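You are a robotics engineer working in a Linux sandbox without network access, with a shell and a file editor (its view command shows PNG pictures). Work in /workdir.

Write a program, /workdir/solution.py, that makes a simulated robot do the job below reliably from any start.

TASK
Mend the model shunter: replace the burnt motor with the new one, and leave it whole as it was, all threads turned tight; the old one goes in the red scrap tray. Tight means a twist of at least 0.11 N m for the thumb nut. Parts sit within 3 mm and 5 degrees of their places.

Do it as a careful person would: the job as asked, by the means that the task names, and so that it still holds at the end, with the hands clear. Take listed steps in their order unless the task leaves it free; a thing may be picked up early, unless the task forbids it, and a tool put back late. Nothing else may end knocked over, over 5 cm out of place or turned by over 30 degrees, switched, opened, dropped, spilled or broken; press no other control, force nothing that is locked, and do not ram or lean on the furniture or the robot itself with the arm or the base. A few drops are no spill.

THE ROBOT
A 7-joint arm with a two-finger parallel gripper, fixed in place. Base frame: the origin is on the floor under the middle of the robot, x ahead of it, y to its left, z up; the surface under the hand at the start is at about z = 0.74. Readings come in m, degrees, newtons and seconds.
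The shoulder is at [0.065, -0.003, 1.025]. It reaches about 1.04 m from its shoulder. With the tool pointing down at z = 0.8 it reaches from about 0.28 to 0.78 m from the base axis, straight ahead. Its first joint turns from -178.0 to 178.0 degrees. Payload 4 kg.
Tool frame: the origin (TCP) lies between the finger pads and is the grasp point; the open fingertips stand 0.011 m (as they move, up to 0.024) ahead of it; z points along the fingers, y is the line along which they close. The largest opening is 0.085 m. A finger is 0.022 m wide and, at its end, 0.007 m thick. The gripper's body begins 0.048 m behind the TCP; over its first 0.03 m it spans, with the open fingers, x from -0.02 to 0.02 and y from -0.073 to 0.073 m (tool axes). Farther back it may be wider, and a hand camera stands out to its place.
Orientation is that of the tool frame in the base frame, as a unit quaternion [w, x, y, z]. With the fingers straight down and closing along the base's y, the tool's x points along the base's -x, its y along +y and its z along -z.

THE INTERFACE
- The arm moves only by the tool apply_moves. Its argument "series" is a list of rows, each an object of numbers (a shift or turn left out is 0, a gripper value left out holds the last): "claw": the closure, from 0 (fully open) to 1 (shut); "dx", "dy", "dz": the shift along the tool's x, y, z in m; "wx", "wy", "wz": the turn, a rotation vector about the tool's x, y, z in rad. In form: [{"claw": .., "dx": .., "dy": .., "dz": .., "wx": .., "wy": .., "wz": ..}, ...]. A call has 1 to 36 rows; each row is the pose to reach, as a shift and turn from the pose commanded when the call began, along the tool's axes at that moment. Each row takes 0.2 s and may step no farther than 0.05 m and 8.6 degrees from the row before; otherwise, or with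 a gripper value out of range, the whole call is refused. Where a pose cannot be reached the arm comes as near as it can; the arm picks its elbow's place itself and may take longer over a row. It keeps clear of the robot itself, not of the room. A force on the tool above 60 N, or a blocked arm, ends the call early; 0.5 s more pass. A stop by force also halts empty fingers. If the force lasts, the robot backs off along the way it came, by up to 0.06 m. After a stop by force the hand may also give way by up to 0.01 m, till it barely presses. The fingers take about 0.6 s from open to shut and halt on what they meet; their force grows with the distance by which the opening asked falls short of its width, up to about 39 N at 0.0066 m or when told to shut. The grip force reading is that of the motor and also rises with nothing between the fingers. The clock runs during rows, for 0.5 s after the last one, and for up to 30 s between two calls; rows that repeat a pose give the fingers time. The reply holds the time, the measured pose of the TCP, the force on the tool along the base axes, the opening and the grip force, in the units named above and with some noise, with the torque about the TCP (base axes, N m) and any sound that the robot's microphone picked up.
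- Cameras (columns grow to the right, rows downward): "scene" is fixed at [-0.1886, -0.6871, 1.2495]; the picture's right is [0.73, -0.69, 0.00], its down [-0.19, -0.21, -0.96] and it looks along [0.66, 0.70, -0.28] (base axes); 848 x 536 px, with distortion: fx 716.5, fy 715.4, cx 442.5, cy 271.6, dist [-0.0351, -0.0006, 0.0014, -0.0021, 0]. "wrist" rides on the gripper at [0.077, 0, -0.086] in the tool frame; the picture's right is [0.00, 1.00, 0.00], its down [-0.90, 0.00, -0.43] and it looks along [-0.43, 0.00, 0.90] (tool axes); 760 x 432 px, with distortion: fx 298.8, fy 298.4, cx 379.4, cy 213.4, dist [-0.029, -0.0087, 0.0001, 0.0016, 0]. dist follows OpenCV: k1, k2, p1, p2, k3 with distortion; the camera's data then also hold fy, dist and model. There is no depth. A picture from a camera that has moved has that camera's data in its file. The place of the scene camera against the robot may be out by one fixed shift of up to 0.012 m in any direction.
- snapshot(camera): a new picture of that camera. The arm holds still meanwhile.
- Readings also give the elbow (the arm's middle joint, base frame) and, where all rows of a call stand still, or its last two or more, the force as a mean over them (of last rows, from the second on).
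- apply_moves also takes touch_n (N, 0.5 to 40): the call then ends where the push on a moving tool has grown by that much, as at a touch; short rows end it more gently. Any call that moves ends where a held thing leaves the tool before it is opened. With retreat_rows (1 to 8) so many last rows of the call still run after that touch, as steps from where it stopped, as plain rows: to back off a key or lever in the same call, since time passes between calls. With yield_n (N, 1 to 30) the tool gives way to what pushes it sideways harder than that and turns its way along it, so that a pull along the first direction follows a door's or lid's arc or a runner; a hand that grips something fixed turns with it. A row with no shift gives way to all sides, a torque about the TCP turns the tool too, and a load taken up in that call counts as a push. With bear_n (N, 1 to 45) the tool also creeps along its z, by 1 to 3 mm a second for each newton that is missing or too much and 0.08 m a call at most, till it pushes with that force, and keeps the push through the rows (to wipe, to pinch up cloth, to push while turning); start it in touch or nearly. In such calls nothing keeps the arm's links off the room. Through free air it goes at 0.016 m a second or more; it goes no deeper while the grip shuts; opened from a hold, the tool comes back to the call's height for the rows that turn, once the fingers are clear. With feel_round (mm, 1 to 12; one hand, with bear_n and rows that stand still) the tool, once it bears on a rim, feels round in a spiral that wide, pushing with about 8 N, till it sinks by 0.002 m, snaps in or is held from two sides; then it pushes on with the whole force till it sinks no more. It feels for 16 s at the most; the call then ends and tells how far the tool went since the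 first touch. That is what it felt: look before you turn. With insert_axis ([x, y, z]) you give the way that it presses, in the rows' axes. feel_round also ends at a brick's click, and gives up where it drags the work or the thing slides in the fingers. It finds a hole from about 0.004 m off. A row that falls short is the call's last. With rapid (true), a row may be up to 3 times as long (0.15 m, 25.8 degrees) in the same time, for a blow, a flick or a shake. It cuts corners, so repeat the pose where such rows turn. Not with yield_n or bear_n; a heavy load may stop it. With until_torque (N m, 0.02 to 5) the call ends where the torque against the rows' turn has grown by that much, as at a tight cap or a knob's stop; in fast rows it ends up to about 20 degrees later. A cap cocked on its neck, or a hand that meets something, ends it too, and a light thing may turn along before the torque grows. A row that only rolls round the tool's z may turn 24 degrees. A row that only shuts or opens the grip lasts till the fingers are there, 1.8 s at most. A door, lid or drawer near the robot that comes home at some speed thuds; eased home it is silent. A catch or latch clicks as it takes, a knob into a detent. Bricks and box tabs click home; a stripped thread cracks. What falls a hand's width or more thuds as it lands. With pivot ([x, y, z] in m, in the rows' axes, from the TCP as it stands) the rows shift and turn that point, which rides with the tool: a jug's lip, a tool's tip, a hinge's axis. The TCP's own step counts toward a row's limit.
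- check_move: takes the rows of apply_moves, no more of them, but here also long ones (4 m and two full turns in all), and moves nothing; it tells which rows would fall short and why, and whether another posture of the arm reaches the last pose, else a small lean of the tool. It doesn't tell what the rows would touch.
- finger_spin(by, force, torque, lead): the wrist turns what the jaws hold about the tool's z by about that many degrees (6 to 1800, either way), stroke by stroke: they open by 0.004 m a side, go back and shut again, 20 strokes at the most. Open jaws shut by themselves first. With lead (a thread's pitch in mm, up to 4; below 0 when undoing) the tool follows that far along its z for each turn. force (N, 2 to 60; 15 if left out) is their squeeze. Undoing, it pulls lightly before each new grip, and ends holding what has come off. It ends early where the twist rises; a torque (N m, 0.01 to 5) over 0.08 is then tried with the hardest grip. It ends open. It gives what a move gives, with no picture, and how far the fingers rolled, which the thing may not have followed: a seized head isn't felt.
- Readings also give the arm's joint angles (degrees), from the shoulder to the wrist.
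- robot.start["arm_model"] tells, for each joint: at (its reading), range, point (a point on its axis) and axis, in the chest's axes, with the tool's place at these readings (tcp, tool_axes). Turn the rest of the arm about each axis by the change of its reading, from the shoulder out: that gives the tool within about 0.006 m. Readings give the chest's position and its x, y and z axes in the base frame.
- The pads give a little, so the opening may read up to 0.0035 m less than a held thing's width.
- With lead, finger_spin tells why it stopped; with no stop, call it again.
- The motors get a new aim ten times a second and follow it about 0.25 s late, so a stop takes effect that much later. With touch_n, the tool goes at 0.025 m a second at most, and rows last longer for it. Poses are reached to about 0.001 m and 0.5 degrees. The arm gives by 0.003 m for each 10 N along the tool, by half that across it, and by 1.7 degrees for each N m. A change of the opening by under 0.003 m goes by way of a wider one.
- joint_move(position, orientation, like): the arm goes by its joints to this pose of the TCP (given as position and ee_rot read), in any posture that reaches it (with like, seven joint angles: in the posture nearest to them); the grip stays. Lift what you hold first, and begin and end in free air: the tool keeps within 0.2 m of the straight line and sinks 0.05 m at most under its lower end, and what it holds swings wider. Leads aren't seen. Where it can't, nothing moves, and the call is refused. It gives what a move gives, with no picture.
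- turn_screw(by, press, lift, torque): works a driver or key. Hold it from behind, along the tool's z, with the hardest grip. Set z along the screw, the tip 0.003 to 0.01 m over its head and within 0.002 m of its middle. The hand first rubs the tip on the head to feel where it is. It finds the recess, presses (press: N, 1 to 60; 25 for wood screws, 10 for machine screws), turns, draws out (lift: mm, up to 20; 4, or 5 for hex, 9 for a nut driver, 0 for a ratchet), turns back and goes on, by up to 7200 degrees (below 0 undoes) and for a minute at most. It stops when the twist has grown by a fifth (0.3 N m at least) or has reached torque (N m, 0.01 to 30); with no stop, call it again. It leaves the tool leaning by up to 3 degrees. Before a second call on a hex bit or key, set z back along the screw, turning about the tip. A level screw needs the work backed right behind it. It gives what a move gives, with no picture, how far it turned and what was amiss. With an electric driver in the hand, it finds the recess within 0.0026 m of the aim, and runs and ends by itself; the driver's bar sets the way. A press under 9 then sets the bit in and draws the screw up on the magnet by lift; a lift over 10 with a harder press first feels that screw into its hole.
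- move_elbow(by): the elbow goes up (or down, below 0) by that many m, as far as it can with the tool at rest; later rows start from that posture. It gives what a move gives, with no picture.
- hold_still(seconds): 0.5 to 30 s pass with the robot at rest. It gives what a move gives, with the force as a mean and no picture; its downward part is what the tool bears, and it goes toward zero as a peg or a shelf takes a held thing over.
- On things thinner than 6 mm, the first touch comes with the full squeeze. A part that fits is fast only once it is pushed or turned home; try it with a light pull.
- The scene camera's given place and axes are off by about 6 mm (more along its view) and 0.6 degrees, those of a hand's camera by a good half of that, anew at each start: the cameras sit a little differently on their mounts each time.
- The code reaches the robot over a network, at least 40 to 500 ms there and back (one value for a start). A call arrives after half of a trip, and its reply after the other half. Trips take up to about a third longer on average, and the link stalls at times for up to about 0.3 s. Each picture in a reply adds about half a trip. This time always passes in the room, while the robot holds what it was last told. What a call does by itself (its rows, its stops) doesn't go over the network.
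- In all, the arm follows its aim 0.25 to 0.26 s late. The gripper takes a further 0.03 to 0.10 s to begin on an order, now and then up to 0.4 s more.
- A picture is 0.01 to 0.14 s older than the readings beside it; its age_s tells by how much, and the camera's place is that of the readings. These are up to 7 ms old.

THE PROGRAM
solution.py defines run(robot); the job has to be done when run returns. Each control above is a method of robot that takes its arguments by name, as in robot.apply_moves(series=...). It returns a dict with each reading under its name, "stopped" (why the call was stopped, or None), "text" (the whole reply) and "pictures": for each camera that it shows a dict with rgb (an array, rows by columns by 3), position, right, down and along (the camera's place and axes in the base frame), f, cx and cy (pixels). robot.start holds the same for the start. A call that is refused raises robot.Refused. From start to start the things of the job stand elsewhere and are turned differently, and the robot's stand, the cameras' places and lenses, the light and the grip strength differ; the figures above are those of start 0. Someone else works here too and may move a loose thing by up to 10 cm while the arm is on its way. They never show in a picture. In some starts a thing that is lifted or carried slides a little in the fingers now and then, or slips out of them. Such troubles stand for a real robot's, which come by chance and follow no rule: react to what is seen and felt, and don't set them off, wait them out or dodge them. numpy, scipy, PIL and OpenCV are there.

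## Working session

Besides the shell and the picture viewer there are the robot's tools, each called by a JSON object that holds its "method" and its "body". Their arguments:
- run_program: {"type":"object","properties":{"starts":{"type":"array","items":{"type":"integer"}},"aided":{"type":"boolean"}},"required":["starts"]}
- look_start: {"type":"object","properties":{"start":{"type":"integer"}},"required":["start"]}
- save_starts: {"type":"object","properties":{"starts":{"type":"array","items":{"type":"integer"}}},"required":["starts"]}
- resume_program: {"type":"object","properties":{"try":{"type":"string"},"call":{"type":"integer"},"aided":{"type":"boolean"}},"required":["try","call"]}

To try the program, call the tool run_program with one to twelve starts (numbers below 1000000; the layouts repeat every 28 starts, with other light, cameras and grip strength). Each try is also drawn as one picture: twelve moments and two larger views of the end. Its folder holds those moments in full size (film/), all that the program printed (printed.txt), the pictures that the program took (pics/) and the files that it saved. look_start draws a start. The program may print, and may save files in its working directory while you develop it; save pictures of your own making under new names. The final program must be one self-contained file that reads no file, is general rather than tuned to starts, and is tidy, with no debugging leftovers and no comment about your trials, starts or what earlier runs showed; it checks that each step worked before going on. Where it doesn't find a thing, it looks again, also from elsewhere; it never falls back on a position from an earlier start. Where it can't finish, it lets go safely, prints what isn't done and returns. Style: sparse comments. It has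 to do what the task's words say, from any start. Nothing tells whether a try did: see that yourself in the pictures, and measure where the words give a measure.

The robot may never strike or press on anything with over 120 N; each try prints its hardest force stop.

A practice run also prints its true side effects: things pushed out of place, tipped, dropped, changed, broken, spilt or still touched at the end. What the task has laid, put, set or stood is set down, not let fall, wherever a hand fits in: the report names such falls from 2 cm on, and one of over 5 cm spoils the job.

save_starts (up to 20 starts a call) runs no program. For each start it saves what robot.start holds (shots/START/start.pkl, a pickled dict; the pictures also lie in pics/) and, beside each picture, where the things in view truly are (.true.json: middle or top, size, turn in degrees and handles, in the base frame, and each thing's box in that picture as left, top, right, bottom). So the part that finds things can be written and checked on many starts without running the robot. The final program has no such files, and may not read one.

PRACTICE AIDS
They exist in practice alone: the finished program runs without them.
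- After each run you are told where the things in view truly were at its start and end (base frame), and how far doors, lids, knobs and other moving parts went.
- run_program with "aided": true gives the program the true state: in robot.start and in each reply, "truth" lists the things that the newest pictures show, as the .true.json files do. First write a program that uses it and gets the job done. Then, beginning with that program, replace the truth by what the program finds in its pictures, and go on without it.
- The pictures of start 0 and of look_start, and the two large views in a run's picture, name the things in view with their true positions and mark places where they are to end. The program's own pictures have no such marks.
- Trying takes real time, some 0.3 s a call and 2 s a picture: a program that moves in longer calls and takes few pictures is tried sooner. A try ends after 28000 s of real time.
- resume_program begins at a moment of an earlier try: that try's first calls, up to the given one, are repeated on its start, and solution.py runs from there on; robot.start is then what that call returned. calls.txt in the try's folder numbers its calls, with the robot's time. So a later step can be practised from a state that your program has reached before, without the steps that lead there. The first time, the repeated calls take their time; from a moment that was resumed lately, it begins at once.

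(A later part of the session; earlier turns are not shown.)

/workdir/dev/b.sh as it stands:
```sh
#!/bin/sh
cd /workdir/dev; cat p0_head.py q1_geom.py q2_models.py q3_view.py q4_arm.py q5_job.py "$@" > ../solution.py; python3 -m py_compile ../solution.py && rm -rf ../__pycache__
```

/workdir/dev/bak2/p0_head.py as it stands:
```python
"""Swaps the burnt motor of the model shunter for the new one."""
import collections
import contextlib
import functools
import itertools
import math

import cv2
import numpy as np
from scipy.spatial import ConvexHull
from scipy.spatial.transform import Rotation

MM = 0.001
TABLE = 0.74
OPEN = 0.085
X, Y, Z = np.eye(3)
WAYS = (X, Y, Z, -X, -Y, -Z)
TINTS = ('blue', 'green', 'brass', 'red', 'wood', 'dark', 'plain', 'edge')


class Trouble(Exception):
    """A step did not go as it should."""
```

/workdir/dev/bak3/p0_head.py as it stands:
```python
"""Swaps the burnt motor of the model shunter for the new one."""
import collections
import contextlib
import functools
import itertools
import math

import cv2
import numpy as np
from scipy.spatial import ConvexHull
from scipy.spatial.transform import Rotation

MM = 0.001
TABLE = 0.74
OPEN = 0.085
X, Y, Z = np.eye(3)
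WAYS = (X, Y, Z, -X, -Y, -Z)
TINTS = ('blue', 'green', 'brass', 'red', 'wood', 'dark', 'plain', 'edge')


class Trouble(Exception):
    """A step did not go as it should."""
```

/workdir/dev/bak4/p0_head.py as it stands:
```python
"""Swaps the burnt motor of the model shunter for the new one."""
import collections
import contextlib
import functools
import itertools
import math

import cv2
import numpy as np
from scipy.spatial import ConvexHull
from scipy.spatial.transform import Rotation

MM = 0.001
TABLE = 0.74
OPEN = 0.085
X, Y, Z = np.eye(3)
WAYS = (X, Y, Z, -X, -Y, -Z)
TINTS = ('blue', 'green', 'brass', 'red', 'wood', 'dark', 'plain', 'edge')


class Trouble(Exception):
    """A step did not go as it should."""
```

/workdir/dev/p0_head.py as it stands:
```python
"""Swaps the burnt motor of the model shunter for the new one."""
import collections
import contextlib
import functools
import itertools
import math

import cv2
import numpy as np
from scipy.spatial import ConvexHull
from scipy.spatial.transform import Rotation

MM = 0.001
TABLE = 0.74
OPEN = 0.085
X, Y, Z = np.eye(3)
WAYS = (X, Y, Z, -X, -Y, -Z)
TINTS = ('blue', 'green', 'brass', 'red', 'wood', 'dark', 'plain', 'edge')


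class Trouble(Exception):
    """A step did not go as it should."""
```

```bash
cd /workdir/dev && sed -n 1,370p q5_job.py
```

```text
# ---------------------------------------------------------------- the job

FLAT = (4, 4, 0, 0, 0, 5)
FREE = (4, 4, 5, 6, 2, 8)
ASKEW = (5, 5, 6, 12, 12, 10)
UNTRUED = (4, 4, 3, 0.5, 0.5, 5)
SNUG = (1, 1, 0, 0, 0, 0.5)
HELD = (0.7, 0.7, 3, 0, 0, 0)
SWIVELLED = (2, 2, 3, 10, 3, 1)
SURVEY = [(0.55, y, 1.02, 90) for y in (0.0, 0.22, -0.22, 0.44, -0.44)] + [(0.45, y, 1.08, 100 * y) for y in (0.0, 0.3, -0.3)]
SURE = 0.15
PLAYS = (18 * MM, 12 * MM, 7 * MM)
THREAD = 6 * MM
PITCH = 1 * MM
TIGHT = 0.18
TURNING_LEAN = -28
NUT_OVER = nudged(pose(), (0, 0, 0, 180, 0, 0), NUT.shape.middle)
STEPS = ([(part, 'table') for part in (CAB, BONNET, NUT, WEIGHT, BOARD)] + [(OLD_MOTOR, 'tray')]
         + [(part, 'seat') for part in (NEW_MOTOR, BOARD, WEIGHT, NUT, BONNET, CAB)])

# In the part's own axes: the hand's pose, the way that is to point up when it is put aside, and a cost.
Grasp = collections.namedtuple('Grasp', 'tool width up cost')


def belief(thing, T, views, blinds):
    """Above 0 where the pictures bear out this pose."""
    edges, tints = match(thing, T, views, blinds)
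    return edges + tints / 2 - 0.75 + 3 * min(0, edges - 0.3) + 3 * min(0, tints - 0.35)


def score(pair):
    return pair[1]


def facing_like(thing, T, model):
    """Of the poses that look the same as T, the one most like the model pose."""
    if thing is NUT and T[:3, 2] @ model[:3, 2] < -0.5:
        T = T @ NUT_OVER
    by = wrap(heading(model) - heading(T)) * top_axis(T)[2]
    return T @ pose(R=turn('z', thing.period * round(by / thing.period) if thing.period else by))


def grasp_at(part, up, ahead, lean=0, along=0.0, turning=False):
    """A grasp from the side that is up, with the camera ahead; a turning one holds the end that is to come up."""
    axes = pose(R=np.column_stack([ahead, np.cross(up, ahead), up]))
    corners = apply(inverse(axes), part.shape.corners)
    low, high = corners.min(0), corners.max(0)
    width = high[1] - low[1]
    tips = vec(along if up[2] else along + (low + high)[0] / 2, (low + high)[1] / 2,
               part.tips if up[2] > 0 else max(low[2] + MM, high[2] - 0.03))
    tips[2] += 0.011 * abs(math.sin(math.radians(lean)))
    cost = 0.6 * (ahead[1] == 0) + 0.1 * (ahead[1] < 0) + abs(lean) / 50 + 0.4 * (along != 0)
    if turning:
        tips[0] = max(low[0] + 0.011, high[0] - 0.014)
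        cost = -2.5 if ahead[2] > 0 else -2
        up = unit(ahead - 0.36 * up) if part is BOARD else ahead
    return Grasp(axes @ hand_down(*tips, 0, lean) @ pose((0, 0, -tip_ahead(width))), width, up, cost)


def grasps(part, up, may_turn):
    """All ways to take a part that lies with this axis up."""
    def fits(ahead):
        across = np.abs(np.cross(up, ahead))
        return 0 < part.size @ across < (0.05 if part.shape is MOTOR else 0.07) and not (part is NUT and across[2])

    for ahead in filter(fits, WAYS):
        for lean, along in itertools.product((0, 22, -22), (0, 0.28, -0.28)):
            yield grasp_at(part, up, ahead, lean, along * part.size @ np.abs(ahead))
        if may_turn and up[2] < 1 and (ahead[2] > 0 if fits(Z) else ahead[1]):
            yield grasp_at(part, up, ahead, TURNING_LEAN, turning=True)


def squared(grasp, tool, T):
    """The pose in the hand of a part that lay at T, once the pads have centred and squared it."""
    point = apply(grasp.tool, (0, 0, tip_ahead(grasp.width)))
    grip = aligned(inverse(tool) @ T, grasp.tool[:3, 1], Y, point)
    return shifted(grip, y=-apply(grip, point)[1])


class Job:
    def __init__(self, robot):
        self.robot, self.arm = robot, Arm(robot)
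        self.mount = inverse(self.arm.tool) @ camera_pose(robot.start['pictures']['wrist'])
        self.at = {}
        self.held = self.grasp = self.grip = self.span = None
        self.surveys, self.fallen, self.unfastened = [], set(), set()
        self.misses, self.shunter_in_doubt = 0, False
        self.todo = list(STEPS)

    # ------------------------------------------------------------ looking

    def look(self):
        self.arm.rest()
        picture = self.robot.snapshot(camera='wrist')['pictures']['wrist']
        if self.holding():
            self.at[self.held] = self.arm.tool @ self.grip
        return View(picture, self.arm.tool, self.mount, self.arm.width)

    def look_twice(self, tool, spread=0.03):
        """Two pictures, from either side of the pose."""
        stops = [self.arm.reachable(tool @ pose((side * spread / 1.5 - 0.01, side * spread, 0))) for side in (-1, 1)]
        views = []
        for stop in sorted(stops, key=lambda T: apart(T, self.arm.tool)[0]):
            self.travel(stop)
            views.append(self.look())
        return views

    def others(self, thing):
        return [(other, T) for other, T in self.at.items() if other is not thing]

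    def carried(self, base, T):
        """The poses of all that the cradle or the chassis carries, were it to stand at T."""
        motion = T @ np.linalg.inv(self.at[base])
        return {thing: motion @ P for thing, P in self.others(self.held) if thing in (base, CHASSIS) or self.aboard(thing, P)}

    def blinds(self, thing, T=None):
        """What may hide the thing, standing at T."""
        moved = self.carried(CRADLE, T) if thing is CRADLE and T is not None else {}
        return [(other.shape, moved.get(other, P)) for other, P in self.others(thing)]

    def aboard(self, thing, T):
        middle = apply(T, thing.shape.middle)
        return thing.is_part and thing.bottom(T) > TABLE + 0.03 and over(CHASSIS.corners(self.at[CHASSIS]), middle, 0.01)

    def seat(self, part):
        return self.at[CHASSIS] @ part.seat

    def refine(self, thing, T, views, reaches=(12, 8, 5, 3, 2)):
        """The pose near T that the pictures show, and the belief in it; it lies flat unless it is seen not to."""
        slack = ASKEW if thing in self.fallen else FREE if thing.is_part else UNTRUED if thing is SHUNTER else FLAT
        blinds = self.blinds(thing, T)
        T = fit(thing, T, views, slack, reaches, blinds)
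        trust = belief(thing, T, views, blinds) - thing.is_part * 0.3 * ramp(TABLE - thing.bottom(T), MM, 7 * MM)
        level = thing.bottom(aligned(T, top_axis(T), Z, thing.shape.middle))
        flat = thing.lying(T, top_axis(T), TABLE if level < TABLE + 2.5 * MM else level)
        askew = apart(T, flat)[1]
        if not thing.is_part or askew > 12:
            return T, trust
        flat = fit(thing, flat, views, FLAT, (4, 3, 2), blinds)
        flat_trust = belief(thing, flat, views, blinds)
        return (flat, flat_trust) if flat_trust > trust - (0.15 if askew < 4 else 0.03) else (T, trust)

    def search(self, thing, views, around, radius):
        """The thing's likeliest pose near this point and the belief in it; a part may lie on others, any way up."""
        steps = np.arange(-radius, radius, thing.grain)
        cells = np.stack(np.meshgrid(steps, steps, [0]), axis=-1).reshape(-1, 3)
        cells = cells[np.linalg.norm(cells, axis=1) < radius] + [*around[:2], TABLE]
        regions = [cells]
        if thing.is_part:
            high = over(CRADLE.corners(self.at[CRADLE]), cells)
            regions = [np.vstack([area + 0.013 * level * Z for level in levels])
                       for area, levels in ((cells[~high], range(2)), (cells[high], range(1, 8)))]
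        last, found = self.at.get(thing, pose()), [(None, 0)]
        for axes in [[Z, *thing.falls]] if thing in self.fallen else [[Z], thing.falls]:
            for region in regions:
                guesses = sorted((guess for axis in axes for guess in candidates(thing, axis, region, views)), key=score, reverse=True)
                found += [self.refine(thing, facing_like(thing, T, last), views) for T, _ in guesses[:10]]
            best = max((pair for pair in found if score(pair) <= 0 or self.possible(thing, pair[0], views)), key=score)
            if score(best) > SURE:
                break
        return best

    def possible(self, thing, T, views):
        middle = apply(T, [thing.shape.middle])
        if not any((np.abs(view.project(middle) / view.size - 0.5) < 0.47).all() for view in views):
            return False
        if not thing.is_part or apart(T, self.seat(thing))[0] < 0.012:
            return True
        core = np.vstack([middle, (middle + thing.corners(T)) / 2])
        below = [other.corners(P)[:, 2].max() for other, P in self.others(thing) if over(other.corners(P), middle[0])]
        return self.room(thing, core) > -2 * MM and TABLE - 4 * MM < thing.bottom(T) < max(below, default=TABLE) + 0.011

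    def room(self, thing, points):
        """How far the points are from all other things."""
        return min(other.shape.distance(T, points) for other, T in self.others(thing))

    def hunt(self, thing, best=(None, 0)):
        """Looks for the thing from high up, starting where it was last."""
        last = self.at.get(thing, pose())
        for count, (x, y, z, towards) in enumerate(sorted(SURVEY, key=lambda s: (s[3] != 90, abs(s[1] - last[1, 3])))):
            if score(best) > (SURE if count < 3 else 0):
                break
            self.surveys.append(self.look_twice(hand_down(x, y, z, towards), 0.04))
            best = max(best, self.search(thing, self.surveys[-1], (x, y), 0.42), key=score)
        if best[0] is None:
            raise Trouble(f'the {thing.name} is not to be found')
        return best[0]

    def find_tray(self, views):
        """Brings the tray's place up to date; tells whether it still stood about where it was."""
        last = self.at[TRAY]
        T, trust = self.refine(TRAY, last, views)
        self.at[TRAY] = T if trust > -0.05 else self.hunt(TRAY, self.search(TRAY, views, last[:3, 3], 0.14))
        return apart(last, self.at[TRAY])[0] < 0.02

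    def follow_shunter(self, views):
        """Brings the shunter's place up to date; tells whether it still stood about where it was."""
        last = self.at[CRADLE]
        T, trust = self.refine(CRADLE, last, views, (8, 5, 3, 2))
        self.at.update(self.carried(CRADLE, T if trust > -0.05 else self.hunt(CRADLE)))
        if trust > -0.05:
            self.at.update(self.carried(CHASSIS, fit(CHASSIS, self.at[CHASSIS], views, SNUG, (4, 3, 2), self.blinds(CHASSIS))))
        return trust > -0.05 and apart(T, last)[0] < 4 * MM

    def inspect_shunter(self):
        if not any(self.follow_shunter(self.look_twice(self.viewpoint(CHASSIS))) for _ in range(3)):
            raise Trouble('the shunter is not seen clearly')

    def inspect(self, part):
        """Looks at the part from close by, and for it elsewhere if it has gone."""
        for _ in range(6):
            views = self.look_twice(self.viewpoint(part))
            if self.aboard(part, self.at[part]) and not self.follow_shunter(views):
                continue
            if self.place(part) == 'tray':
                self.find_tray(views)
            last, blinds = self.at[part], self.blinds(part)
            guesses = [nudged(last, (0, along, 0, 0, 0, by), part.shape.middle) for along, by in ((0, 0), (-3, 0), (3, 0), (0, 180))]
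            T, trust = max((self.refine(part, facing_like(part, guess, last), views) for guess in guesses), key=score)
            if self.place(part) == 'seat':
                home = fit(part, self.seat(part), views, SNUG, (3, 2), blinds)
                if belief(part, home, views, blinds) > max(0, trust - 0.08):
                    T = home
            if trust < 0 or part in self.fallen:
                found = self.search(part, views, apply(last, part.shape.middle), 0.14)
                T, trust = found if score(found) > trust + 0.03 else (T, trust)
            self.at[part] = T if trust > 0 else self.hunt(part)
            distance, angle = apart(self.at[part], last)
            if distance < 5 * MM and angle < 20 and trust > 0:
                return
            self.misses *= distance < 0.015
        raise Trouble(f'the {part.name} is not seen clearly')

    def place(self, part):
        """Where the part was last seen to be."""
        T = self.at[part]
        distance, angle = apart(facing_like(part, T, self.seat(part)), self.seat(part))
        if distance < 2.2 * MM and angle < 3:
            return 'seat'
        if over(TRAY.corners(self.at[TRAY]), part.corners(T), -4 * MM).all():
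            return 'tray'
        clear = gap(part.corners(T), CRADLE.corners(self.at[CRADLE])) > 0.01
        return 'table' if clear and tilt(T) < 1 else 'astray'

    def calibrate(self):
        """Finds the shunter, and from several sides of it how the camera sits on the hand."""
        self.at.clear()
        shunter = self.at[SHUNTER] = SHUNTER.lying(self.hunt(SHUNTER), Z, TABLE)
        views, middle = [], apply(shunter, (0, 0, 0.06))
        for twist, lean in ((90, 0), (90, -20), (145, -20), (0, 0), (-90, -20), (-90, 0)):
            self.travel(self.arm.reachable(hand_down(*middle, self.arm.bearing(shunter) + twist, lean) @ pose((-0.02, 0, -0.145))))
            views.append(self.look())

        def arrange(x):
            chassis = nudged(shunter, x[6:12])
            return nudged(self.mount, x[:6]), {CRADLE: nudged(chassis, x[12:]), CHASSIS: chassis,
                                               CAB: chassis @ CAB.seat, BONNET: chassis @ BONNET.seat}

        def layout(x):
            mount, at = arrange(x)
            return [(view, view.tool @ mount, thing.shape, T, [(o.shape, P) for o, P in at.items() if o is not thing])
                    for view in views for thing, T in at.items()]

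        slack = [4, 4, 4, 0.5, 0.5, 0.5, *FLAT, 0.5, 0.5, 0, 0, 0, 0.3]
        mount, self.at = arrange(solve(layout, slack, (16, 12, 8, 6, 4, 3, 2, 2)))
        for view in views:
            view.camera = view.tool @ mount
        if min(match(thing, self.at[thing], [view], self.blinds(thing))[0] for view in views for thing in (CRADLE, BONNET)) < 0.3:
            return False
        self.mount = mount
        for view in itertools.chain(*self.surveys):
            view.camera = view.tool @ mount
        self.at.update({part: self.seat(part) for part in (NUT, WEIGHT, BOARD, OLD_MOTOR)})
        return True

    # ------------------------------------------------------------ moving about

    def headroom(self, tool):
        """How far the pose lies over the lowest safe one: over all things if the hand is empty, else over those near."""
        if not self.held:
            tops = [thing.corners(T)[:, 2].max() for thing, T in self.at.items()]
            return hand_points(tool, 0.02)[:, 2].min() - max(tops, default=TABLE + 0.14) - 0.012
        part = self.held
        load = apply(tool @ self.grip, part.shape.points)
        points = np.vstack([load, hand_points(tool, self.grasp.width)])
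        room = load[:, 2].min() - TABLE - max(0.025, 0.8 * part.size[2])
        for thing, T in self.others(part):
            near = over(thing.corners(T), points, 0.02)
            room = min(room, points[near, 2].min(initial=np.inf) - thing.corners(T)[:, 2].max() - 0.012)
        return room

    def raised(self, tool):
        return self.arm.reachable(shifted(tool, z=max(0, -self.headroom(tool))))

    def travel(self, tool):
        """Goes to a pose in free air: up, across and down, but with a part no higher than need be."""
        arm = self.arm
        if self.held:
            level = min(arm.aim[2, 3], tool[2, 3])
            track = [shifted(T, z=level - T[2, 3]) for T in (arm.aim, tool)]
            track = [track[0], *arm.leg(*track, 0.02)]
            lifts = np.array([arm.aim[2, 3] - level, *[-self.headroom(T) for T in track], tool[2, 3] - level]).clip(0)
            index = np.arange(len(lifts))
            lifts = (lifts - 0.025 * np.abs(index - index[:, None])).max(1)[1:-1]
            track = [arm.reachable(shifted(T, z=lift)) for T, lift in zip(track, lifts)]
            arm.glide(arm.leg(arm.aim, track[0], 0.03) + track + arm.leg(track[-1], tool, 0.03))
            return
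        if arm.width < OPEN - 0.003 or not arm.upright:
            arm.go(self.raised(arm.tool))
        if not arm.upright:
            arm.go(arm.reachable(hand_down(*arm.tool[:2, 3], max(0.96, arm.tool[2, 3]), heading(arm.tool))))
            arm.straighten(arm.tool)
        arm.go(self.raised(arm.tool), self.raised(tool), tool, width=OPEN)

    def get_ready(self):
        """Brings the elbow up and the wrist round, high over the table."""
        self.arm.go(shifted(self.arm.tool, z=max(0, 1.08 - self.arm.tool[2, 3])), width=OPEN)
        for x, z in ((0.48, 1.08), (0.38, 1.13), (0.48, 1.08), (0.32, 1.2), (0.48, 1.08)):
            self.arm.straighten(hand_down(x, 0, z, 90))
            if self.arm.upright and abs(self.arm.twist(self.arm.tool) - 90) < 10:
                return
        raise Trouble('the arm finds no working posture')

    def clearance(self, part, tool, width):
        """The room between the hand, opened this wide, and the other things."""
        return self.room(part, hand_points(tool, min(OPEN, width)))

    def hand_at(self, grasp, T):
        """The hand's pose for this grasp of a part at T, kept off the table."""
        tool = self.arm.reachable(T @ grasp.tool)
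        tips = apply(tool, box(0.011, grasp.width / 2 + 0.016, (0, tip_ahead(grasp.width))))
        return shifted(tool, z=max(0, TABLE + 0.7 * MM - tips[:, 2].min()))

    def choose_grasp(self, part, may_turn=False):
        """The best grasp of the part as it lies, or after misses one of the next best."""
        def cost(grasp):
            try:
                tool = self.hand_at(grasp, T)
            except Trouble:
                return math.inf
            camera = apply(tool, (0.1, 0, -0.07))
            behind = (camera - self.at[CRADLE][:3, 3]) @ turn('z', 90 * round(self.arm.bearing(self.at[CRADLE]) / 90))[:, 0]
            return (grasp.cost + 5 * (abs(self.arm.twist(tool)) > 150 or camera[2] < TABLE + 0.025) + 3 * (behind > 0.14)
                    + 4 * (grasp.cost < 0 and apart(tool, T @ grasp.tool)[1] > 5)
                    + 5 * ramp(self.clearance(part, tool, grasp.width + PLAYS[1]), 0, -0.01))
        T = self.at[part]
        if self.place(part) == 'seat':
            return grasp_at(part, Z, Y)
        return sorted(grasps(part, top_axis(T), may_turn), key=cost)[self.misses % 4]

    def tray_pose(self):
        """The hand over the tray, leaning outwards with the camera on the far side."""
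        tray = self.at[TRAY]
        short = 5 * MM + (apply(self.grip, self.held.shape.middle)[0] if self.held else 0)
        return self.arm.reachable(hand_down(*tray[:2, 3], TABLE + 0.036, self.arm.bearing(tray)) @ pose((-short, 0, 0)), 15)

    def hidden(self, part, tool):
        """The share of the part's outline that other things hide from the camera."""
        T, eye = self.at[part], apply(tool, self.mount[:3, 3])
        points = apply(T, part.shape.points[part.shape.outline(T, eye)])
        return np.any([shape.hides(P, points, eye) for shape, P in self.blinds(part)], axis=0).mean()

    def viewpoint(self, thing):
        """A pose to look at the thing from: turned as for taking it, unless other things hide it from there."""
        T = self.at[thing]
        if thing is CHASSIS:
            return self.raised(hand_down(*apply(T, (0, 0, 0.2)), heading(T) + 90))
        if thing is TRAY or self.place(thing) == 'tray':
```

```bash
cd /workdir/dev && sed -n 371,730p q5_job.py
```

```text
            return self.raised(shifted(self.tray_pose() @ pose((-0.06, 0, 0)), z=0.13))
        x, y, z = apply(T, thing.shape.middle)
        headings = [heading(T @ self.choose_grasp(thing).tool)]
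        if self.place(thing) != 'seat':
            headings += [self.arm.bearing(T) + twist for twist in (90, -90, 140, -140, 0)]
        wide = 0.03 * (thing in self.fallen)
        tools = [self.raised(hand_down(x, y, z + 0.08 + wide, h) @ pose((max(thing.size[2] / 2, wide), 0, 0))) for h in headings]
        return min(tools, key=lambda tool: self.hidden(thing, tool) + 0.15 * (tool is not tools[0]))

    # ------------------------------------------------------------ taking

    def reach_for(self, part, grasp):
        """Lowers the open fingers round the part, and sees that it is still there."""
        T = self.at[part]
        tool = self.hand_at(grasp, T)
        depth = tip_ahead(grasp.width) - apply(inverse(tool), part.corners(T))[:, 2].min()
        above = self.arm.reachable(tool @ pose((0, 0, -depth - (0.04 if self.place(part) == 'astray' else 0.006))))
        self.travel(self.raised(above))
        plays = [play for play in PLAYS if self.place(part) == 'seat' or self.clearance(part, tool, grasp.width + play) > 0]
        self.arm.grip(min(OPEN, grasp.width + max(plays, default=PLAYS[-1])))
        short = 0
        if self.arm.feel(above, 4, 5 * MM) or self.arm.feel(tool, 4, 4 * MM):
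            short = 2.5 * MM - (inverse(tool) @ self.arm.tool)[2, 3]
            self.arm.go(self.arm.tool @ pose((0, 0, -2.5 * MM)))
        self.misses += 1
        seen = T
        if self.hidden(part, self.arm.tool) < 0.5:
            views, blinds = [self.look()], self.blinds(part)
            seen = T if part is OLD_MOTOR and self.place(part) == 'seat' else fit(part, T, views, FLAT, (8, 5, 3, 2), blinds)
            if match(part, seen, views, blinds)[0] < 0.22 or apart(seen, T)[0] > 4 * MM:
                raise Trouble(f'the {part.name} has moved')
        if short > min(depth - 2 * MM, 0.014):
            raise Trouble(f'the fingers met something at the {part.name}')
        self.at[part] = seen
        self.arm.settle(self.hand_at(grasp, seen) @ pose((0, 0, -short)))

    def close_on(self, width, squeeze=OPEN):
        self.arm.grip(max(0.0, width - squeeze))
        if not 0.6 * width < self.arm.width < width + 4 * MM:
            raise Trouble('the fingers do not hold the part')

    def take(self, part, grasp):
        self.reach_for(part, grasp)
        self.unfastened |= {part} & {NUT, CAB}
        aboard = self.aboard(part, self.at[part])
        if part is NUT and apart(self.at[NUT], self.seat(NUT))[0] < THREAD + 2 * MM:
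            grasp = grasp_at(NUT, Z, Y)
            tool = self.unscrew()
        else:
            self.close_on(grasp.width)
            tool = self.arm.tool
        self.held, self.grasp, self.grip, self.span = part, grasp, squared(grasp, tool, self.at[part]), self.arm.width
        self.fallen.discard(part)
        self.draw_out((part.entry + 0.006) * Z if aboard else -0.04 * tool[:3, 2], 14 if part is CAB else 6)
        self.misses = 0
        self.arm.go(self.raised(self.arm.tool))
        self.check_hold(part, self.look())

    def draw_out(self, way, force):
        """Lifts the held part off its guides, or leaves it there if it sticks."""
        part, start = self.held, self.arm.tool
        stuck = self.arm.feel(self.arm.reachable(shifted(start, *way)), force)
        if stuck and self.holding():
            stuck = self.arm.feel(self.arm.reachable(shifted(self.arm.tool, *way)), force, yield_n=2)
        self.arm.rest()
        self.keep_hold(part)
        if stuck or self.arm.force[2] < -3.5:
            self.arm.feel(start, force + 4)
            self.let_go()
            raise Trouble(f'the {part.name} is stuck')

    def holding(self):
        """Whether the hand still has its part; if not, the part is taken to have fallen straight down."""
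        if self.held and self.arm.width < 0.6 * self.span:
            part, self.held = self.held, None
            T = self.arm.tool @ self.grip
            self.at[part] = part.lying(T, top_axis(T), TABLE + (part.seat[2, 3] if self.aboard(part, T) else 0))
            self.fallen.add(part)
        return self.held is not None

    def keep_hold(self, part):
        if not self.holding():
            raise Trouble(f'the {part.name} slipped out')

    def check_hold(self, part, view):
        """Measures how the part sits in the hand, where it may have slid down; tells whether that is clear."""
        self.keep_hold(part)
        fits = []
        for slide, (slack, doubt) in itertools.product(np.arange(0, part.size.max() / 3, 4 * MM), ((HELD, 0), (SWIVELLED, 0.15))):
            T = fit(part, shifted(self.at[part], z=-slide), [view], slack, (8, 5, 3, 2))
            fits.append((T, belief(part, T, [view], []) - doubt - 0.08 * (slide > 0)))
        T, trust = max(fits, key=score)
        if trust > -0.2:
            self.at[part], self.grip = T, inverse(view.tool) @ T
        return trust > -0.2

    # ------------------------------------------------------------ putting

    def let_go(self):
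        part, self.held = self.held, None
        self.at[part] = self.arm.tool @ self.grip
        self.arm.grip(min(OPEN, self.grasp.width + PLAYS[0]))

    def back_off(self):
        """Draws the open fingers up and away."""
        self.arm.feel(self.arm.tool @ pose((0, 0, -0.03)), 6, 5 * MM)
        self.arm.go(self.raised(self.arm.tool))

    def lowered(self, tool, floor):
        """The pose at the height where the held part meets this floor, or the fingers the table."""
        rooms = self.held.bottom(tool @ self.grip) - floor, hand_points(tool, self.grasp.width)[:, 2].min() + 2 * MM - TABLE
        return shifted(tool, z=-min(rooms))

    def set_down(self, tool, floor):
        """Lowers the held part under this pose till it touches a surface at about this height."""
        part, tool = self.held, self.lowered(tool, floor)
        for height, stride in ((5 * MM, 5 * MM), (-0.015, 1.5 * MM)):
            self.arm.feel(shifted(tool, z=min(height, self.arm.tool[2, 3] - tool[2, 3])), 2.5, stride)
            self.keep_hold(part)
        T = self.arm.tool @ self.grip
        T = self.lay_flat(T) if part is BOARD and tilt(T) > 45 and self.grasp.up[1] else T
        self.let_go()
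        self.at[part] = part.lying(T, top_axis(T), floor)
        if self.grasp.up[2] < 1:
            self.fallen.add(part)
        self.back_off()

    def lay_flat(self, T):
        """With the held board standing on its far end, brings the near end down; it swivels between the pads."""
        start, corners = self.arm.tool, self.held.corners(T)
        foot, pad = corners[corners[:, 2].argmin()], vec(0, 0, tip_ahead(self.span) - 5 * MM)
        arc = []
        for share in np.linspace(0, 1, 21)[1:]:
            swing = pose(foot, from_rotvec(start[:3, 1] * share * (tilt(T) - 8))) @ pose(-foot)
            arc.append(nudged(swing @ start, (0, 0, 0, 0, -share * (tilt(T) + 45), 0), pad))
        self.arm.grip(self.span - MM)
        self.arm.follow(arc, touch_n=8)
        return swing @ T

    def free_spot(self, tool):
        """The hand's pose, turned like this one, over a bare place on the table near the held part's seat."""
        def free(T):
            corners = part.corners(T @ self.grip)
            margins = [(thing.corners(P), 0.08 if leaning else 0.06 if max(part.size[2], thing.size[2]) > 0.05 else 0.045)
                       for thing, P in self.others(part) if not self.aboard(thing, P)]
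            if any(gap(corners, body) < margin for body, margin in margins):
                return False
            if self.clearance(part, T, self.grasp.width + PLAYS[0]) < 0.01:
                return False
            low, high = corners.min(0) - 0.025, corners.max(0) + 0.025
            points = np.mgrid[low[0]:high[0]:8j, low[1]:high[1]:10j, TABLE:TABLE:1j].reshape(3, -1).T
            shown = [np.minimum(view.tint(TINTS.index('plain'), points), -view.tint(TINTS.index('edge'), points))
                     for view in itertools.chain(*self.surveys)]
            return (np.max(shown, axis=0) > 0).all()

        part, leaning = self.held, slant(tool) > 40
        seat = self.seat(part)
        wish = apply(seat, (0, part.bay[1], 0))[:2] - part.bay[0] * unit(seat[:2, 3])
        places = [vec(x, y) for x in np.arange(0.34, 0.64, 0.01) for y in np.arange(-0.46, 0.48, 0.01)
                  if (0.6 if leaning else 0.36) < math.hypot(x, y) < 0.68]
        for x, y in sorted(places, key=lambda place: np.linalg.norm(place - wish)):
            bearing = self.arm.bearing(standing(x, y, 0))
            towards = bearing if leaning else bearing + 45 if self.grasp.up[2] < 1 else heading(seat) + 90
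            T = self.lowered(pose((x, y, 1), turn('z', towards - heading(tool)) @ tool[:3, :3]), TABLE)
            if free(T):
                return T
        raise Trouble(f'there is no room for the {part.name}')

    def park(self):
        """Puts the held part aside; the thin board goes on the weight, where the fingers can get well round it."""
        part = self.held
        tool, floor = self.at[WEIGHT] @ inverse(self.grip), self.at[WEIGHT][2, 3] + WEIGHT.size[2]
        stacked = (part is BOARD and self.grasp.up[2] == 1 and self.place(WEIGHT) == 'table' and abs(self.arm.twist(tool)) < 150
                   and 0.36 < np.linalg.norm(tool[:2, 3]) < 0.7 and self.clearance(part, tool, self.grasp.width + PLAYS[0]) > 0)
        if not stacked:
            tool, floor = self.free_spot(aligned(self.arm.tool, self.grip[:3, :3] @ self.grasp.up, Z, np.zeros(3))), TABLE
        self.travel(self.raised(self.lowered(tool, floor)))
        self.keep_hold(part)
        self.set_down(tool, floor)

    def scrap(self):
        part = self.held
        for _ in range(4):
            self.travel(self.viewpoint(TRAY))
            still = self.find_tray([self.look()])
            self.keep_hold(part)
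            if still:
                self.travel(self.raised(self.tray_pose()))
                if match(TRAY, self.at[TRAY], [self.look()], self.blinds(TRAY))[1] > 0.4:
                    self.keep_hold(part)
                    return self.set_down(self.tray_pose(), TABLE + 4 * MM)
        raise Trouble('the scrap tray is not seen clearly')

    def install(self):
        part = self.held
        behind_bonnet = pose((0, 3 * MM * (part is CAB), 0))
        self.travel(self.raised(self.seat(part) @ behind_bonnet @ inverse(self.grip)))
        view = self.look()
        if not self.check_hold(part, view) or tilt(self.at[part]) > 4:
            raise Trouble(f'the {part.name} has shifted in the fingers')
        if match(CRADLE, self.at[CRADLE], [view], self.blinds(CRADLE))[0] < 0.3:
            raise Trouble('the shunter has moved')
        for x, y in ((0, 0), (1, 0), (-1, 0), (0, 1.3), (0, -1.3), (1, 2), (-1, -2), (-1, 2), (1, -2)):
            if self.insert(self.seat(part) @ pose((x * MM, y * MM, 0)) @ inverse(self.grip)):
                if part is NUT:
                    self.screw_down()
                else:
                    self.let_go()
                    self.unfastened.discard(part)
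                self.at[part] = self.seat(part)
                return self.back_off()
        raise Trouble(f'the {part.name} does not go in')

    def insert(self, home):
        """Lowers the held part on to its guides; draws it out again unless it gets home."""
        part, above = self.held, shifted(home, z=self.held.entry + 4 * MM)
        depth = home[2, 3] + (THREAD if part is NUT else 0)
        self.arm.clicked = False
        if self.arm.feel(above, 4, 4 * MM):
            self.keep_hold(part)
            raise Trouble(f'something is in the way of the {part.name}')
        self.arm.feel(shifted(home, z=depth - home[2, 3] - 5 * MM), 4, 1.5 * MM)
        self.keep_hold(part)
        if self.arm.tool[2, 3] > depth + MM or part is CAB:
            self.arm.press(14 if part is CAB else 5)
            self.keep_hold(part)
        upside_down = part is NUT and self.arm.tool[2, 3] < depth - 2.7 * MM
        if self.arm.clicked if part is CAB else self.arm.tool[2, 3] < depth + 3.2 * MM and not upside_down:
            return True
        self.arm.feel(shifted(self.arm.tool, z=above[2, 3] - self.arm.tool[2, 3]), 14 if part is CAB else 6)
        if upside_down:
            self.grip, self.grasp = self.grip @ NUT_OVER, self.grasp._replace(up=-Z)
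            raise Trouble('the thumb nut finds no thread this way up')
        self.keep_hold(part)
        return False

    # ------------------------------------------------------------ the thumb nut

    def regrip_nut(self, twist, height, squeeze):
        """Takes the nut anew, with the wrist at this twist and the nut this high over its seat."""
        grasp = grasp_at(NUT, Z, Y)
        self.arm.grip(grasp.width + 0.012)
        back = 30 * round((twist - self.arm.twist(self.arm.tool)) / 30)
        if back:
            self.arm.roll(back, pace=20)
        self.at[NUT] = standing(*self.at[NUT][:2, 3], heading(self.arm.aim) - 90, self.seat(NUT)[2, 3] + np.clip(height, 0, THREAD))
        self.arm.settle(self.at[NUT] @ grasp.tool)
        self.close_on(grasp.width, squeeze)

    def unscrew(self):
        """Undoes the nut till it lifts off; gives the hand's pose at the last grip."""
        height = max(0.0, self.at[NUT][2, 3] - self.seat(NUT)[2, 3])
        for stroke in range(22):
            self.regrip_nut(-90, height, OPEN)
            start, late = self.arm.tool, height > THREAD - 0.8 * PITCH
            height += PITCH / 360 * self.arm.roll(180, PITCH / 2 + 2 * MM * late, until_torque=0.15 if late and stroke else 0.4)
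            if late and not self.arm.feel(shifted(self.arm.tool, z=8 * MM), 3) and self.arm.tool[2, 3] > start[2, 3] + 6 * MM:
                return start
        raise Trouble('the thumb nut does not come off')

    def screw_down(self):
        """Runs the nut down in a light grip, which slips before the thread can suffer, then tightens it."""
        self.at[NUT], self.held = self.seat(NUT), None
        self.close_on(NUT.size[0], 2.5 * MM)
        height = THREAD
        for stroke in range(18):
            height += PITCH / 360 * self.arm.roll(-180, -PITCH / 2 - MM * (stroke < 2), until_torque=0.08)
            if (self.arm.stopped or height < -0.4 * PITCH) and self.tighten(height):
                if height < 1.5 * PITCH:
                    self.unfastened.discard(NUT)
                break
            self.regrip_nut(90, height, 2.5 * MM)
        self.arm.grip(NUT.size[0] + 0.012)

    def tighten(self, height):
        """Turns the nut slowly in a firm grip; tells whether it has come to bear the full twist."""
        for _ in range(4):
            self.regrip_nut(90, height, OPEN)
            turned = self.arm.roll(-60, pace=1.7, until_torque=TIGHT)
            if not self.arm.stopped or turned > -8:
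                break
        return bool(self.arm.stopped)

    # ------------------------------------------------------------ the whole

    def bring(self, part, goal):
        """Moves the part to its seat, the table or the tray, and sees that it is there."""
        snag = 'it does not stay there'
        for _ in range(18):
            try:
                if self.shunter_in_doubt:
                    self.inspect_shunter()
                    self.shunter_in_doubt = False
                self.inspect(part)
                place = self.place(part)
                if place == goal and not (goal == 'seat' and part in self.unfastened):
                    return
                grasp = self.choose_grasp(part, may_turn=goal != 'tray')
                square = place == 'table' and grasp.cost == 0 and slant(self.hand_at(grasp, self.at[part])) < 2
                self.take(part, grasp)
                if goal == 'tray':
                    self.scrap()
                elif goal == 'seat' and square:
                    self.install()
                else:
                    self.park()
            except Trouble as trouble:
                snag, self.shunter_in_doubt = trouble, True
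                self.recover()
        raise Trouble(f'the {part.name} did not get to the {goal} ({snag})')

    def recover(self):
        """Ends with an empty hand, clear of everything."""
        for _ in range(2):
            with contextlib.suppress(Trouble):
                if self.holding():
                    self.fallen.add(self.held)
                    return self.park()
        if self.holding():
            self.arm.feel(shifted(self.arm.tool, z=TABLE - self.arm.tool[2, 3]), 2.5, 4 * MM)
            self.let_go()
        self.arm.grip(min(OPEN, max(self.arm.width + 0.008, 0.03)) if self.arm.width > 2 * MM else 0)
        self.back_off()

    def mend(self):
        self.get_ready()
        if not any(self.calibrate() for _ in range(3)):
            raise Trouble('the shunter is not seen clearly')
        for thing in (TRAY, NEW_MOTOR):
            self.at[thing] = self.hunt(thing)
        for _ in range(2):
            while self.todo:
                self.bring(*self.todo[0])
                del self.todo[0]
            self.inspect(BONNET)
            if self.place(BONNET) == 'seat':
                return self.travel(hand_down(0.5, 0, 1.02, 90))
            self.todo = [(CAB, 'table'), (BONNET, 'seat'), (CAB, 'seat')]
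        raise Trouble('the bonnet does not stay on its seat')


def run(robot):
    job = Job(robot)
    try:
        job.mend()
    except Exception as trouble:
            job.recover()
        undone = ', '.join(f'{part.name} to the {goal}' for part, goal in job.todo)
        print(f'Stopped: {trouble}. Not done: {undone or "the last check"}.')
    else:
        print('The shunter is mended and the burnt motor lies in the scrap tray.')
```

```bash
cd /workdir/dev && cat dbg.py; cat ed.py; cat g.sh; ls /workdir; ls /workdir/runs 2>/dev/null | tail -5
```

```text
# ---- development logging only
import pickle as _pk, sys as _sys, time as _tm
np.set_printoptions(precision=2, suppress=True, linewidth=200)
_N={SHUNTER:'shunter chassis',CRADLE:'service cradle',CHASSIS:'shunter chassis',TRAY:'scrap tray',CAB:'shunter cab',BONNET:'long bonnet',NUT:'thumb nut',WEIGHT:'ballast weight',BOARD:'circuit board',OLD_MOTOR:'burnt motor',NEW_MOTOR:'new motor'}
_LIMIT=2400
_log=open('log.txt','w',buffering=1); _S=dict(n=0,t=0,truth={},calls=0,brief=[])
def _p(*a): print(f"{_S['t']:6.1f} #{_S['calls']}",*a,file=_log)
def _b(*a): _p('**',*a); _S['brief'].append(f"{_S['t']:.0f} "+' '.join(map(str,a)))
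def _who(): 
    f=_sys._getframe(2); o=[]
    while f and len(o)<3:
        n=f.f_code.co_name
        if not n.startswith(('_','<')) and n not in('call','follow','note','track'): o.append(n)
        f=f.f_back
    return '<'.join(o)
_note=Arm.note
def _n(self,r):
    _note(self,r); _S['tq']=r.get('ft_torque'); _S['t']=r['time']; _S['calls']+=1
    extra=[x[:110] for x in r['text'].split('\n') if not x.startswith('stopped') and x.split(':')[0] not in ("stopped","joints allow a turn about the tool's z of",'time','position','ee_rot','force','mean force','ft_torque','grip_width','gripper_force','joint angles','elbow','chest position','chest axes','truth')] if _S['calls']>1 else []
    _p(_who(),np.round(self.tool[:3,3]*1000,1).tolist(),f'h{heading(self.tool):.1f} t{180-tilt(self.tool):.1f}','F',self.force.tolist(),'T',r.get('ft_torque'),f"w{self.width*1000:.1f} g{r['gripper_force']} j3={self.joints[2]:.0f} j7={self.joints[6]:.0f}",(self.stopped or '')[:70],*extra)
    if _S['t']>_LIMIT: raise SystemExit('dev time limit')
    h=r.get('heard')
    if h and 'thud' in str(h): _b('heard',h)
Arm.note=_n
def _true(thing):
    t=_S['truth'].get(_N[thing])
    if t is None: return None
    if 'centre' not in t or 'foot_top_z' not in t: return None
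    R=turn('z',t['yaw']+90); c=np.array(t['centre'])-R@(thing.shape.middle*[1,1,0])
    return pose([c[0],c[1],TABLE if thing in (CHASSIS,SHUNTER) else t['foot_top_z'][0]],R),t['tilt']
def _d(thing,T):
    s=f"{thing.name} {np.round(T[:3,3]*1000,1).tolist()} h{heading(T):.1f} t{tilt(T):.1f}"; tr=_true(thing)
    if tr: s+=f" ERR {np.round((T-tr[0])[:3,3]*1000,1).tolist()} {wrap(heading(T)-heading(tr[0]),thing.period or 1e-9):.1f} truetilt {tr[1]}"
    return s
class _Rob:
    def __init__(s,r): s._r=r
    def __getattr__(s,k): return getattr(s._r,k)
    def snapshot(s,**k):
        g=s._r.snapshot(**k); _S['calls']+=1; _S['pic']=g; _S['truth']={t['name']:t for t in g.get('truth',[])}; return g
_look=Job.look
def _l(self):
    v=_look(self); _S['n']+=1; v.n=_S['n']; p=dict(_S['pic']['pictures']['wrist']); p['rgb']=cv2.imencode('.png',p['rgb'],[cv2.IMWRITE_PNG_COMPRESSION,1])[1]
    _pk.dump(dict(pic=p,tool=v.tool,mount=self.mount,width=self.arm.width,truth=_S['truth'],at={t.name:T for t,T in self.at.items()},held=self.held and self.held.name,grip=self.grip,who=_who()),open(f"v{v.n:03d}.pkl",'wb'))
    _p('LOOK',v.n,_who()); return v
Job.look=_l
_match=match
def match(thing,T,views,blinds=()):
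    r=_match(thing,T,views,blinds); w=_who()
    if 'check_hold' not in w and ('search' not in w or r[0]+r[1]/2>0.75): _p('   match',w,[getattr(v,'n',0) for v in views],_d(thing,T),np.array(r))
    return r
def _wrap(name,after=None):
    f=getattr(Job,name)
    def _w(self,*a,**k):
        _p('>>',name,*[getattr(x,'name',x) for x in a if isinstance(x,(Thing,str))])
        try: r=f(self,*a,**k)
        except Trouble as e:
            if not getattr(e,'told',0): e.told=1; _b('TROUBLE in',name,e)
            raise
        if after: after(self,r,*a)
        return r
    setattr(Job,name,_w)
_wrap('inspect',lambda s,r,t:_p('SEEN',s.place(t),_d(t,s.at[t]),'|',_d(CHASSIS,s.at[CHASSIS]),'| off seat',(inverse(s.seat(t))@s.at[t])[:3,3]/MM))
_wrap('hunt',lambda s,r,t,*a:(_b if CHASSIS in s.at and NEW_MOTOR in s.at else _p)('HUNTED',_d(t,r)))
_wrap('calibrate',lambda s,r:(_p if r else _b)('CAL',r,s.mount[:3,3]/MM,rotvec(s.mount[:3,:3]),_d(CHASSIS,s.at[CHASSIS])))
_wrap('tighten',lambda s,r,h:_b('TIGHTEN',r,round(h/MM,2),_S['tq']))
_wrap('choose_grasp',lambda s,r,t,*a:_p('GRASP',t.name,'up',np.round(r.up,2),'cost',round(r.cost,2),'w',round(r.width*1000,1),r.tool[:3,3]/MM))
_wrap('check_hold',lambda s,r,t,v:_p('HOLD',r,s.grip[:3,3]/MM,rotvec(s.grip[:3,:3]@hand_down(0,0,0,90)[:3,:3]),_d(s.held,v.tool@s.grip)))
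for _k in 'take install insert park scrap unscrew screw_down recover bring get_ready reach_for draw_out set_down lay_flat find_tray inspect_shunter'.split(): _wrap(_k)
_run=run
def run(robot):
    t=_tm.time()
    try: _run(_Rob(robot))
    finally: print('\n'.join(x[:150] for x in _S['brief'][:16])); print('time',_S['t'],'real',round(_tm.time()-t),'looks',_S['n'])
def sub(f,a,b):
    s=open(f).read(); assert s.count(a)==1,(f,a[:60],s.count(a)); open(f,'w').write(s.replace(a,b))
def between(f,a,b,new):
    s=open(f).read(); assert s.count(a)==1,(a,s.count(a)); i=s.index(a); j=s.index(b,i+1); open(f,'w').write(s[:i]+new+s[j:])
J='q5_job.py'
#!/bin/sh
# run from to pattern
awk -v a=$2 -v b=$3 '$1>=a && $1<=b' /workdir/runs/$1/log.txt | grep -E "${4:-LOOK|SEEN|HUNTED|TROUBLE|GRASP|INJECT|HOLD}" | sed -e 's/ truetilt / tt/g' -e 's/| off seat.*//' -e 's/look_twice<//' -e 's/stopped in row/STOP/' | cut -c1-${5:-170}
dev
pics
runs
shots
solution.py
start0
v
025_start63
025_start64
025_start65
025_start66
025_start67
```

```bash
cd /workdir/dev && ./b.sh && grep -c '"""' ../solution.py && grep -n '"""' ../solution.py | cut -c1-170; awk 'length>125{print FILENAME":"FNR": "length}' p0_head.py q*.py
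```

```text
83
1:"""Swaps the burnt motor of the model shunter for the new one."""
22:    """A step did not go as it should."""
68:    """T shifted by step[:3] (mm) and turned by step[3:] (degrees) about a point, all in its own axes."""
74:    """The step by which nudged() takes A to B."""
80:    """The distance (m) and the angle (degrees) between two poses."""
93:    """The pose's own axis that points most nearly up."""
98:    """T turned the shortest way about one of its points, so that an axis of its own points this way."""
132:    """An upright round body, given as (z, radius) levels."""
137:    """The outline of a rectangle on the plane where this axis has this value."""
143:    """Which of the points lie over the footprint of a body, given by its corners."""
148:    """The room between the footprints of two bodies."""
156:    """Convex solids and outlines drawn on them, with points sampled along all edges."""
188:        """About how far the nearest of the points is from this shape, standing at T."""
193:        """Which of the points this shape, standing at T, hides from the eye."""
205:        """The edge samples that stand out as seen from the eye."""
216:    """Points that show a tint (or, with a weight below 0, do not) when seen from the facing side."""
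229:    """Points on or outside the edges of a box, which count where that edge bounds it in the picture."""
236:    """A shape with tinted spots; a part also has a seat on the chassis and a way to be gripped.
241:    """
259:        """The pose next to T with this axis straight up and the lowest corner at this level."""
347:    """How far the fingertips stand ahead of the TCP at this opening."""
381:    """A picture of the hand's camera."""
411:        """A map for each tint, judged against the table: 1 where it shows, -1 where not, 0 behind the hand."""
438:        """For one attitude and many places: the tally of the thing's spots, and the most that it could be."""
450:        """Visible edge samples: their numbers, pixels, normals and lengths in the picture."""
461:        """The offset along each normal to the likeliest edge, and its strength from 0 to 1."""
479:        """For each of the shape's axes: how much of the outline along it lies on edges, and how much there is."""
491:    """The likeliest poses of the thing lying with this axis up on any of these points, with their scores."""
517:    """The numbers x that lay outlines on the pictures' edges; slack is their expected spread.
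520:    """
545:    """The pose near T that the edges show; slack holds two shifts and a rise (mm), two tilts and a turn (degrees)."""
555:    """How well outline (lengthwise and crosswise alike) and tints agree with the pictures, each up to 1."""
567:    """The hand pointing down with its camera on the side of this heading; a lean above 0 raises the camera."""
597:        """About what the last joint reads at this pose."""
601:        """The pose, leaning outwards about the fingertips as far as the arm's length demands."""
610:        """Runs steps from the commanded pose; tells whether something stopped the arm."""
622:        """Keeps up an estimate of the commanded pose, about which the measured one scatters."""
673:        """Moves gently towards the pose; tells whether it met something on the way."""
677:        """Turns the hand about its axis, anticlockwise as seen from above; gives the turn made."""
693:        """Goes to the pose by the joints, ending with the elbow up."""
732:    """Above 0 where the pictures bear out this pose."""
742:    """Of the poses that look the same as T, the one most like the model pose."""
750:    """A grasp from the side that is up, with the camera ahead; a turning one holds the end that is to come up."""
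767:    """All ways to take a part that lies with this axis up."""
780:    """The pose in the hand of a part that lay at T, once the pads have centred and squared it."""
806:        """Two pictures, from either side of the pose."""
818:        """The poses of all that the cradle or the chassis carries, were it to stand at T."""
823:        """What may hide the thing, standing at T."""
835:        """The pose near T that the pictures show, and the belief in it; it lies flat unless it is seen not to."""
850:        """The thing's likeliest pose near this point and the belief in it; a part may lie on others, any way up."""
880:        """How far the points are from all other things."""
884:        """Looks for the thing from high up, starting where it was last."""
896:        """Brings the tray's place up to date; tells whether it still stood about where it was."""
903:        """Brings the shunter's place up to date; tells whether it still stood about where it was."""
916:        """Looks at the part from close by, and for it elsewhere if it has gone."""
941:        """Where the part was last seen to be."""
952:        """Finds the shunter, and from several sides of it how the camera sits on the hand."""
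985:        """How far the pose lies over the lowest safe one: over all things if the hand is empty, else over those near."""
1002:        """Goes to a pose in free air: up, across and down, but with a part no higher than need be."""
1022:        """Brings the elbow up and the wrist round, high over the table."""
1031:        """The room between the hand, opened this wide, and the other things."""
1035:        """The hand's pose for this grasp of a part at T, kept off the table."""
1041:        """The best grasp of the part as it lies, or after misses one of the next best."""
1058:        """The hand over the tray, leaning outwards with the camera on the far side."""
1064:        """The share of the part's outline that other things hide from the camera."""
1070:        """A pose to look at the thing from: turned as for taking it, unless other things hide it from there."""
1087:        """Lowers the open fingers round the part, and sees that it is still there."""
1134:        """Lifts the held part off its guides, or leaves it there if it sticks."""
1147:        """Whether the hand still has its part; if not, the part is taken to have fallen straight down."""
1160:        """Measures how the part sits in the hand, where it may have slid down; tells whether that is clear."""
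1179:        """Draws the open fingers up and away."""
1184:        """The pose at the height where the held part meets this floor, or the fingers the table."""
1189:        """Lowers the held part under this pose till it touches a surface at about this height."""
1203:        """With the held board standing on its far end, brings the near end down; it swivels between the pads."""
1215:        """The hand's pose, turned like this one, over a bare place on the table near the held part's seat."""
1244:        """Puts the held part aside; the thin board goes on the weight, where the fingers can get well round it."""
1289:        """Lowers the held part on to its guides; draws it out again unless it gets home."""
1314:        """Takes the nut anew, with the wrist at this twist and the nut this high over its seat."""
1325:        """Undoes the nut till it lifts off; gives the hand's pose at the last grip."""
1336:        """Runs the nut down in a light grip, which slips before the thread can suffer, then tightens it."""
1350:        """Turns the nut slowly in a firm grip; tells whether it has come to bear the full twist."""
1361:        """Moves the part to its seat, the table or the tray, and sees that it is there."""
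1387:        """Ends with an empty hand, clear of everything."""
q1_geom.py:148: 128
q1_geom.py:155: 128
q2_models.py:22: 128
q2_models.py:95: 126
q2_models.py:114: 137
q2_models.py:123: 128
q2_models.py:125: 127
q2_models.py:126: 126
q2_models.py:129: 132
q3_view.py:41: 127
q3_view.py:165: 133
q5_job.py:12: 126
q5_job.py:116: 126
q5_job.py:158: 135
q5_job.py:204: 127
q5_job.py:220: 133
q5_job.py:253: 131
q5_job.py:270: 130
q5_job.py:377: 129
q5_job.py:459: 130
q5_job.py:543: 128
q5_job.py:544: 128
q5_job.py:616: 132
q5_job.py:626: 128
q5_job.py:627: 126
```

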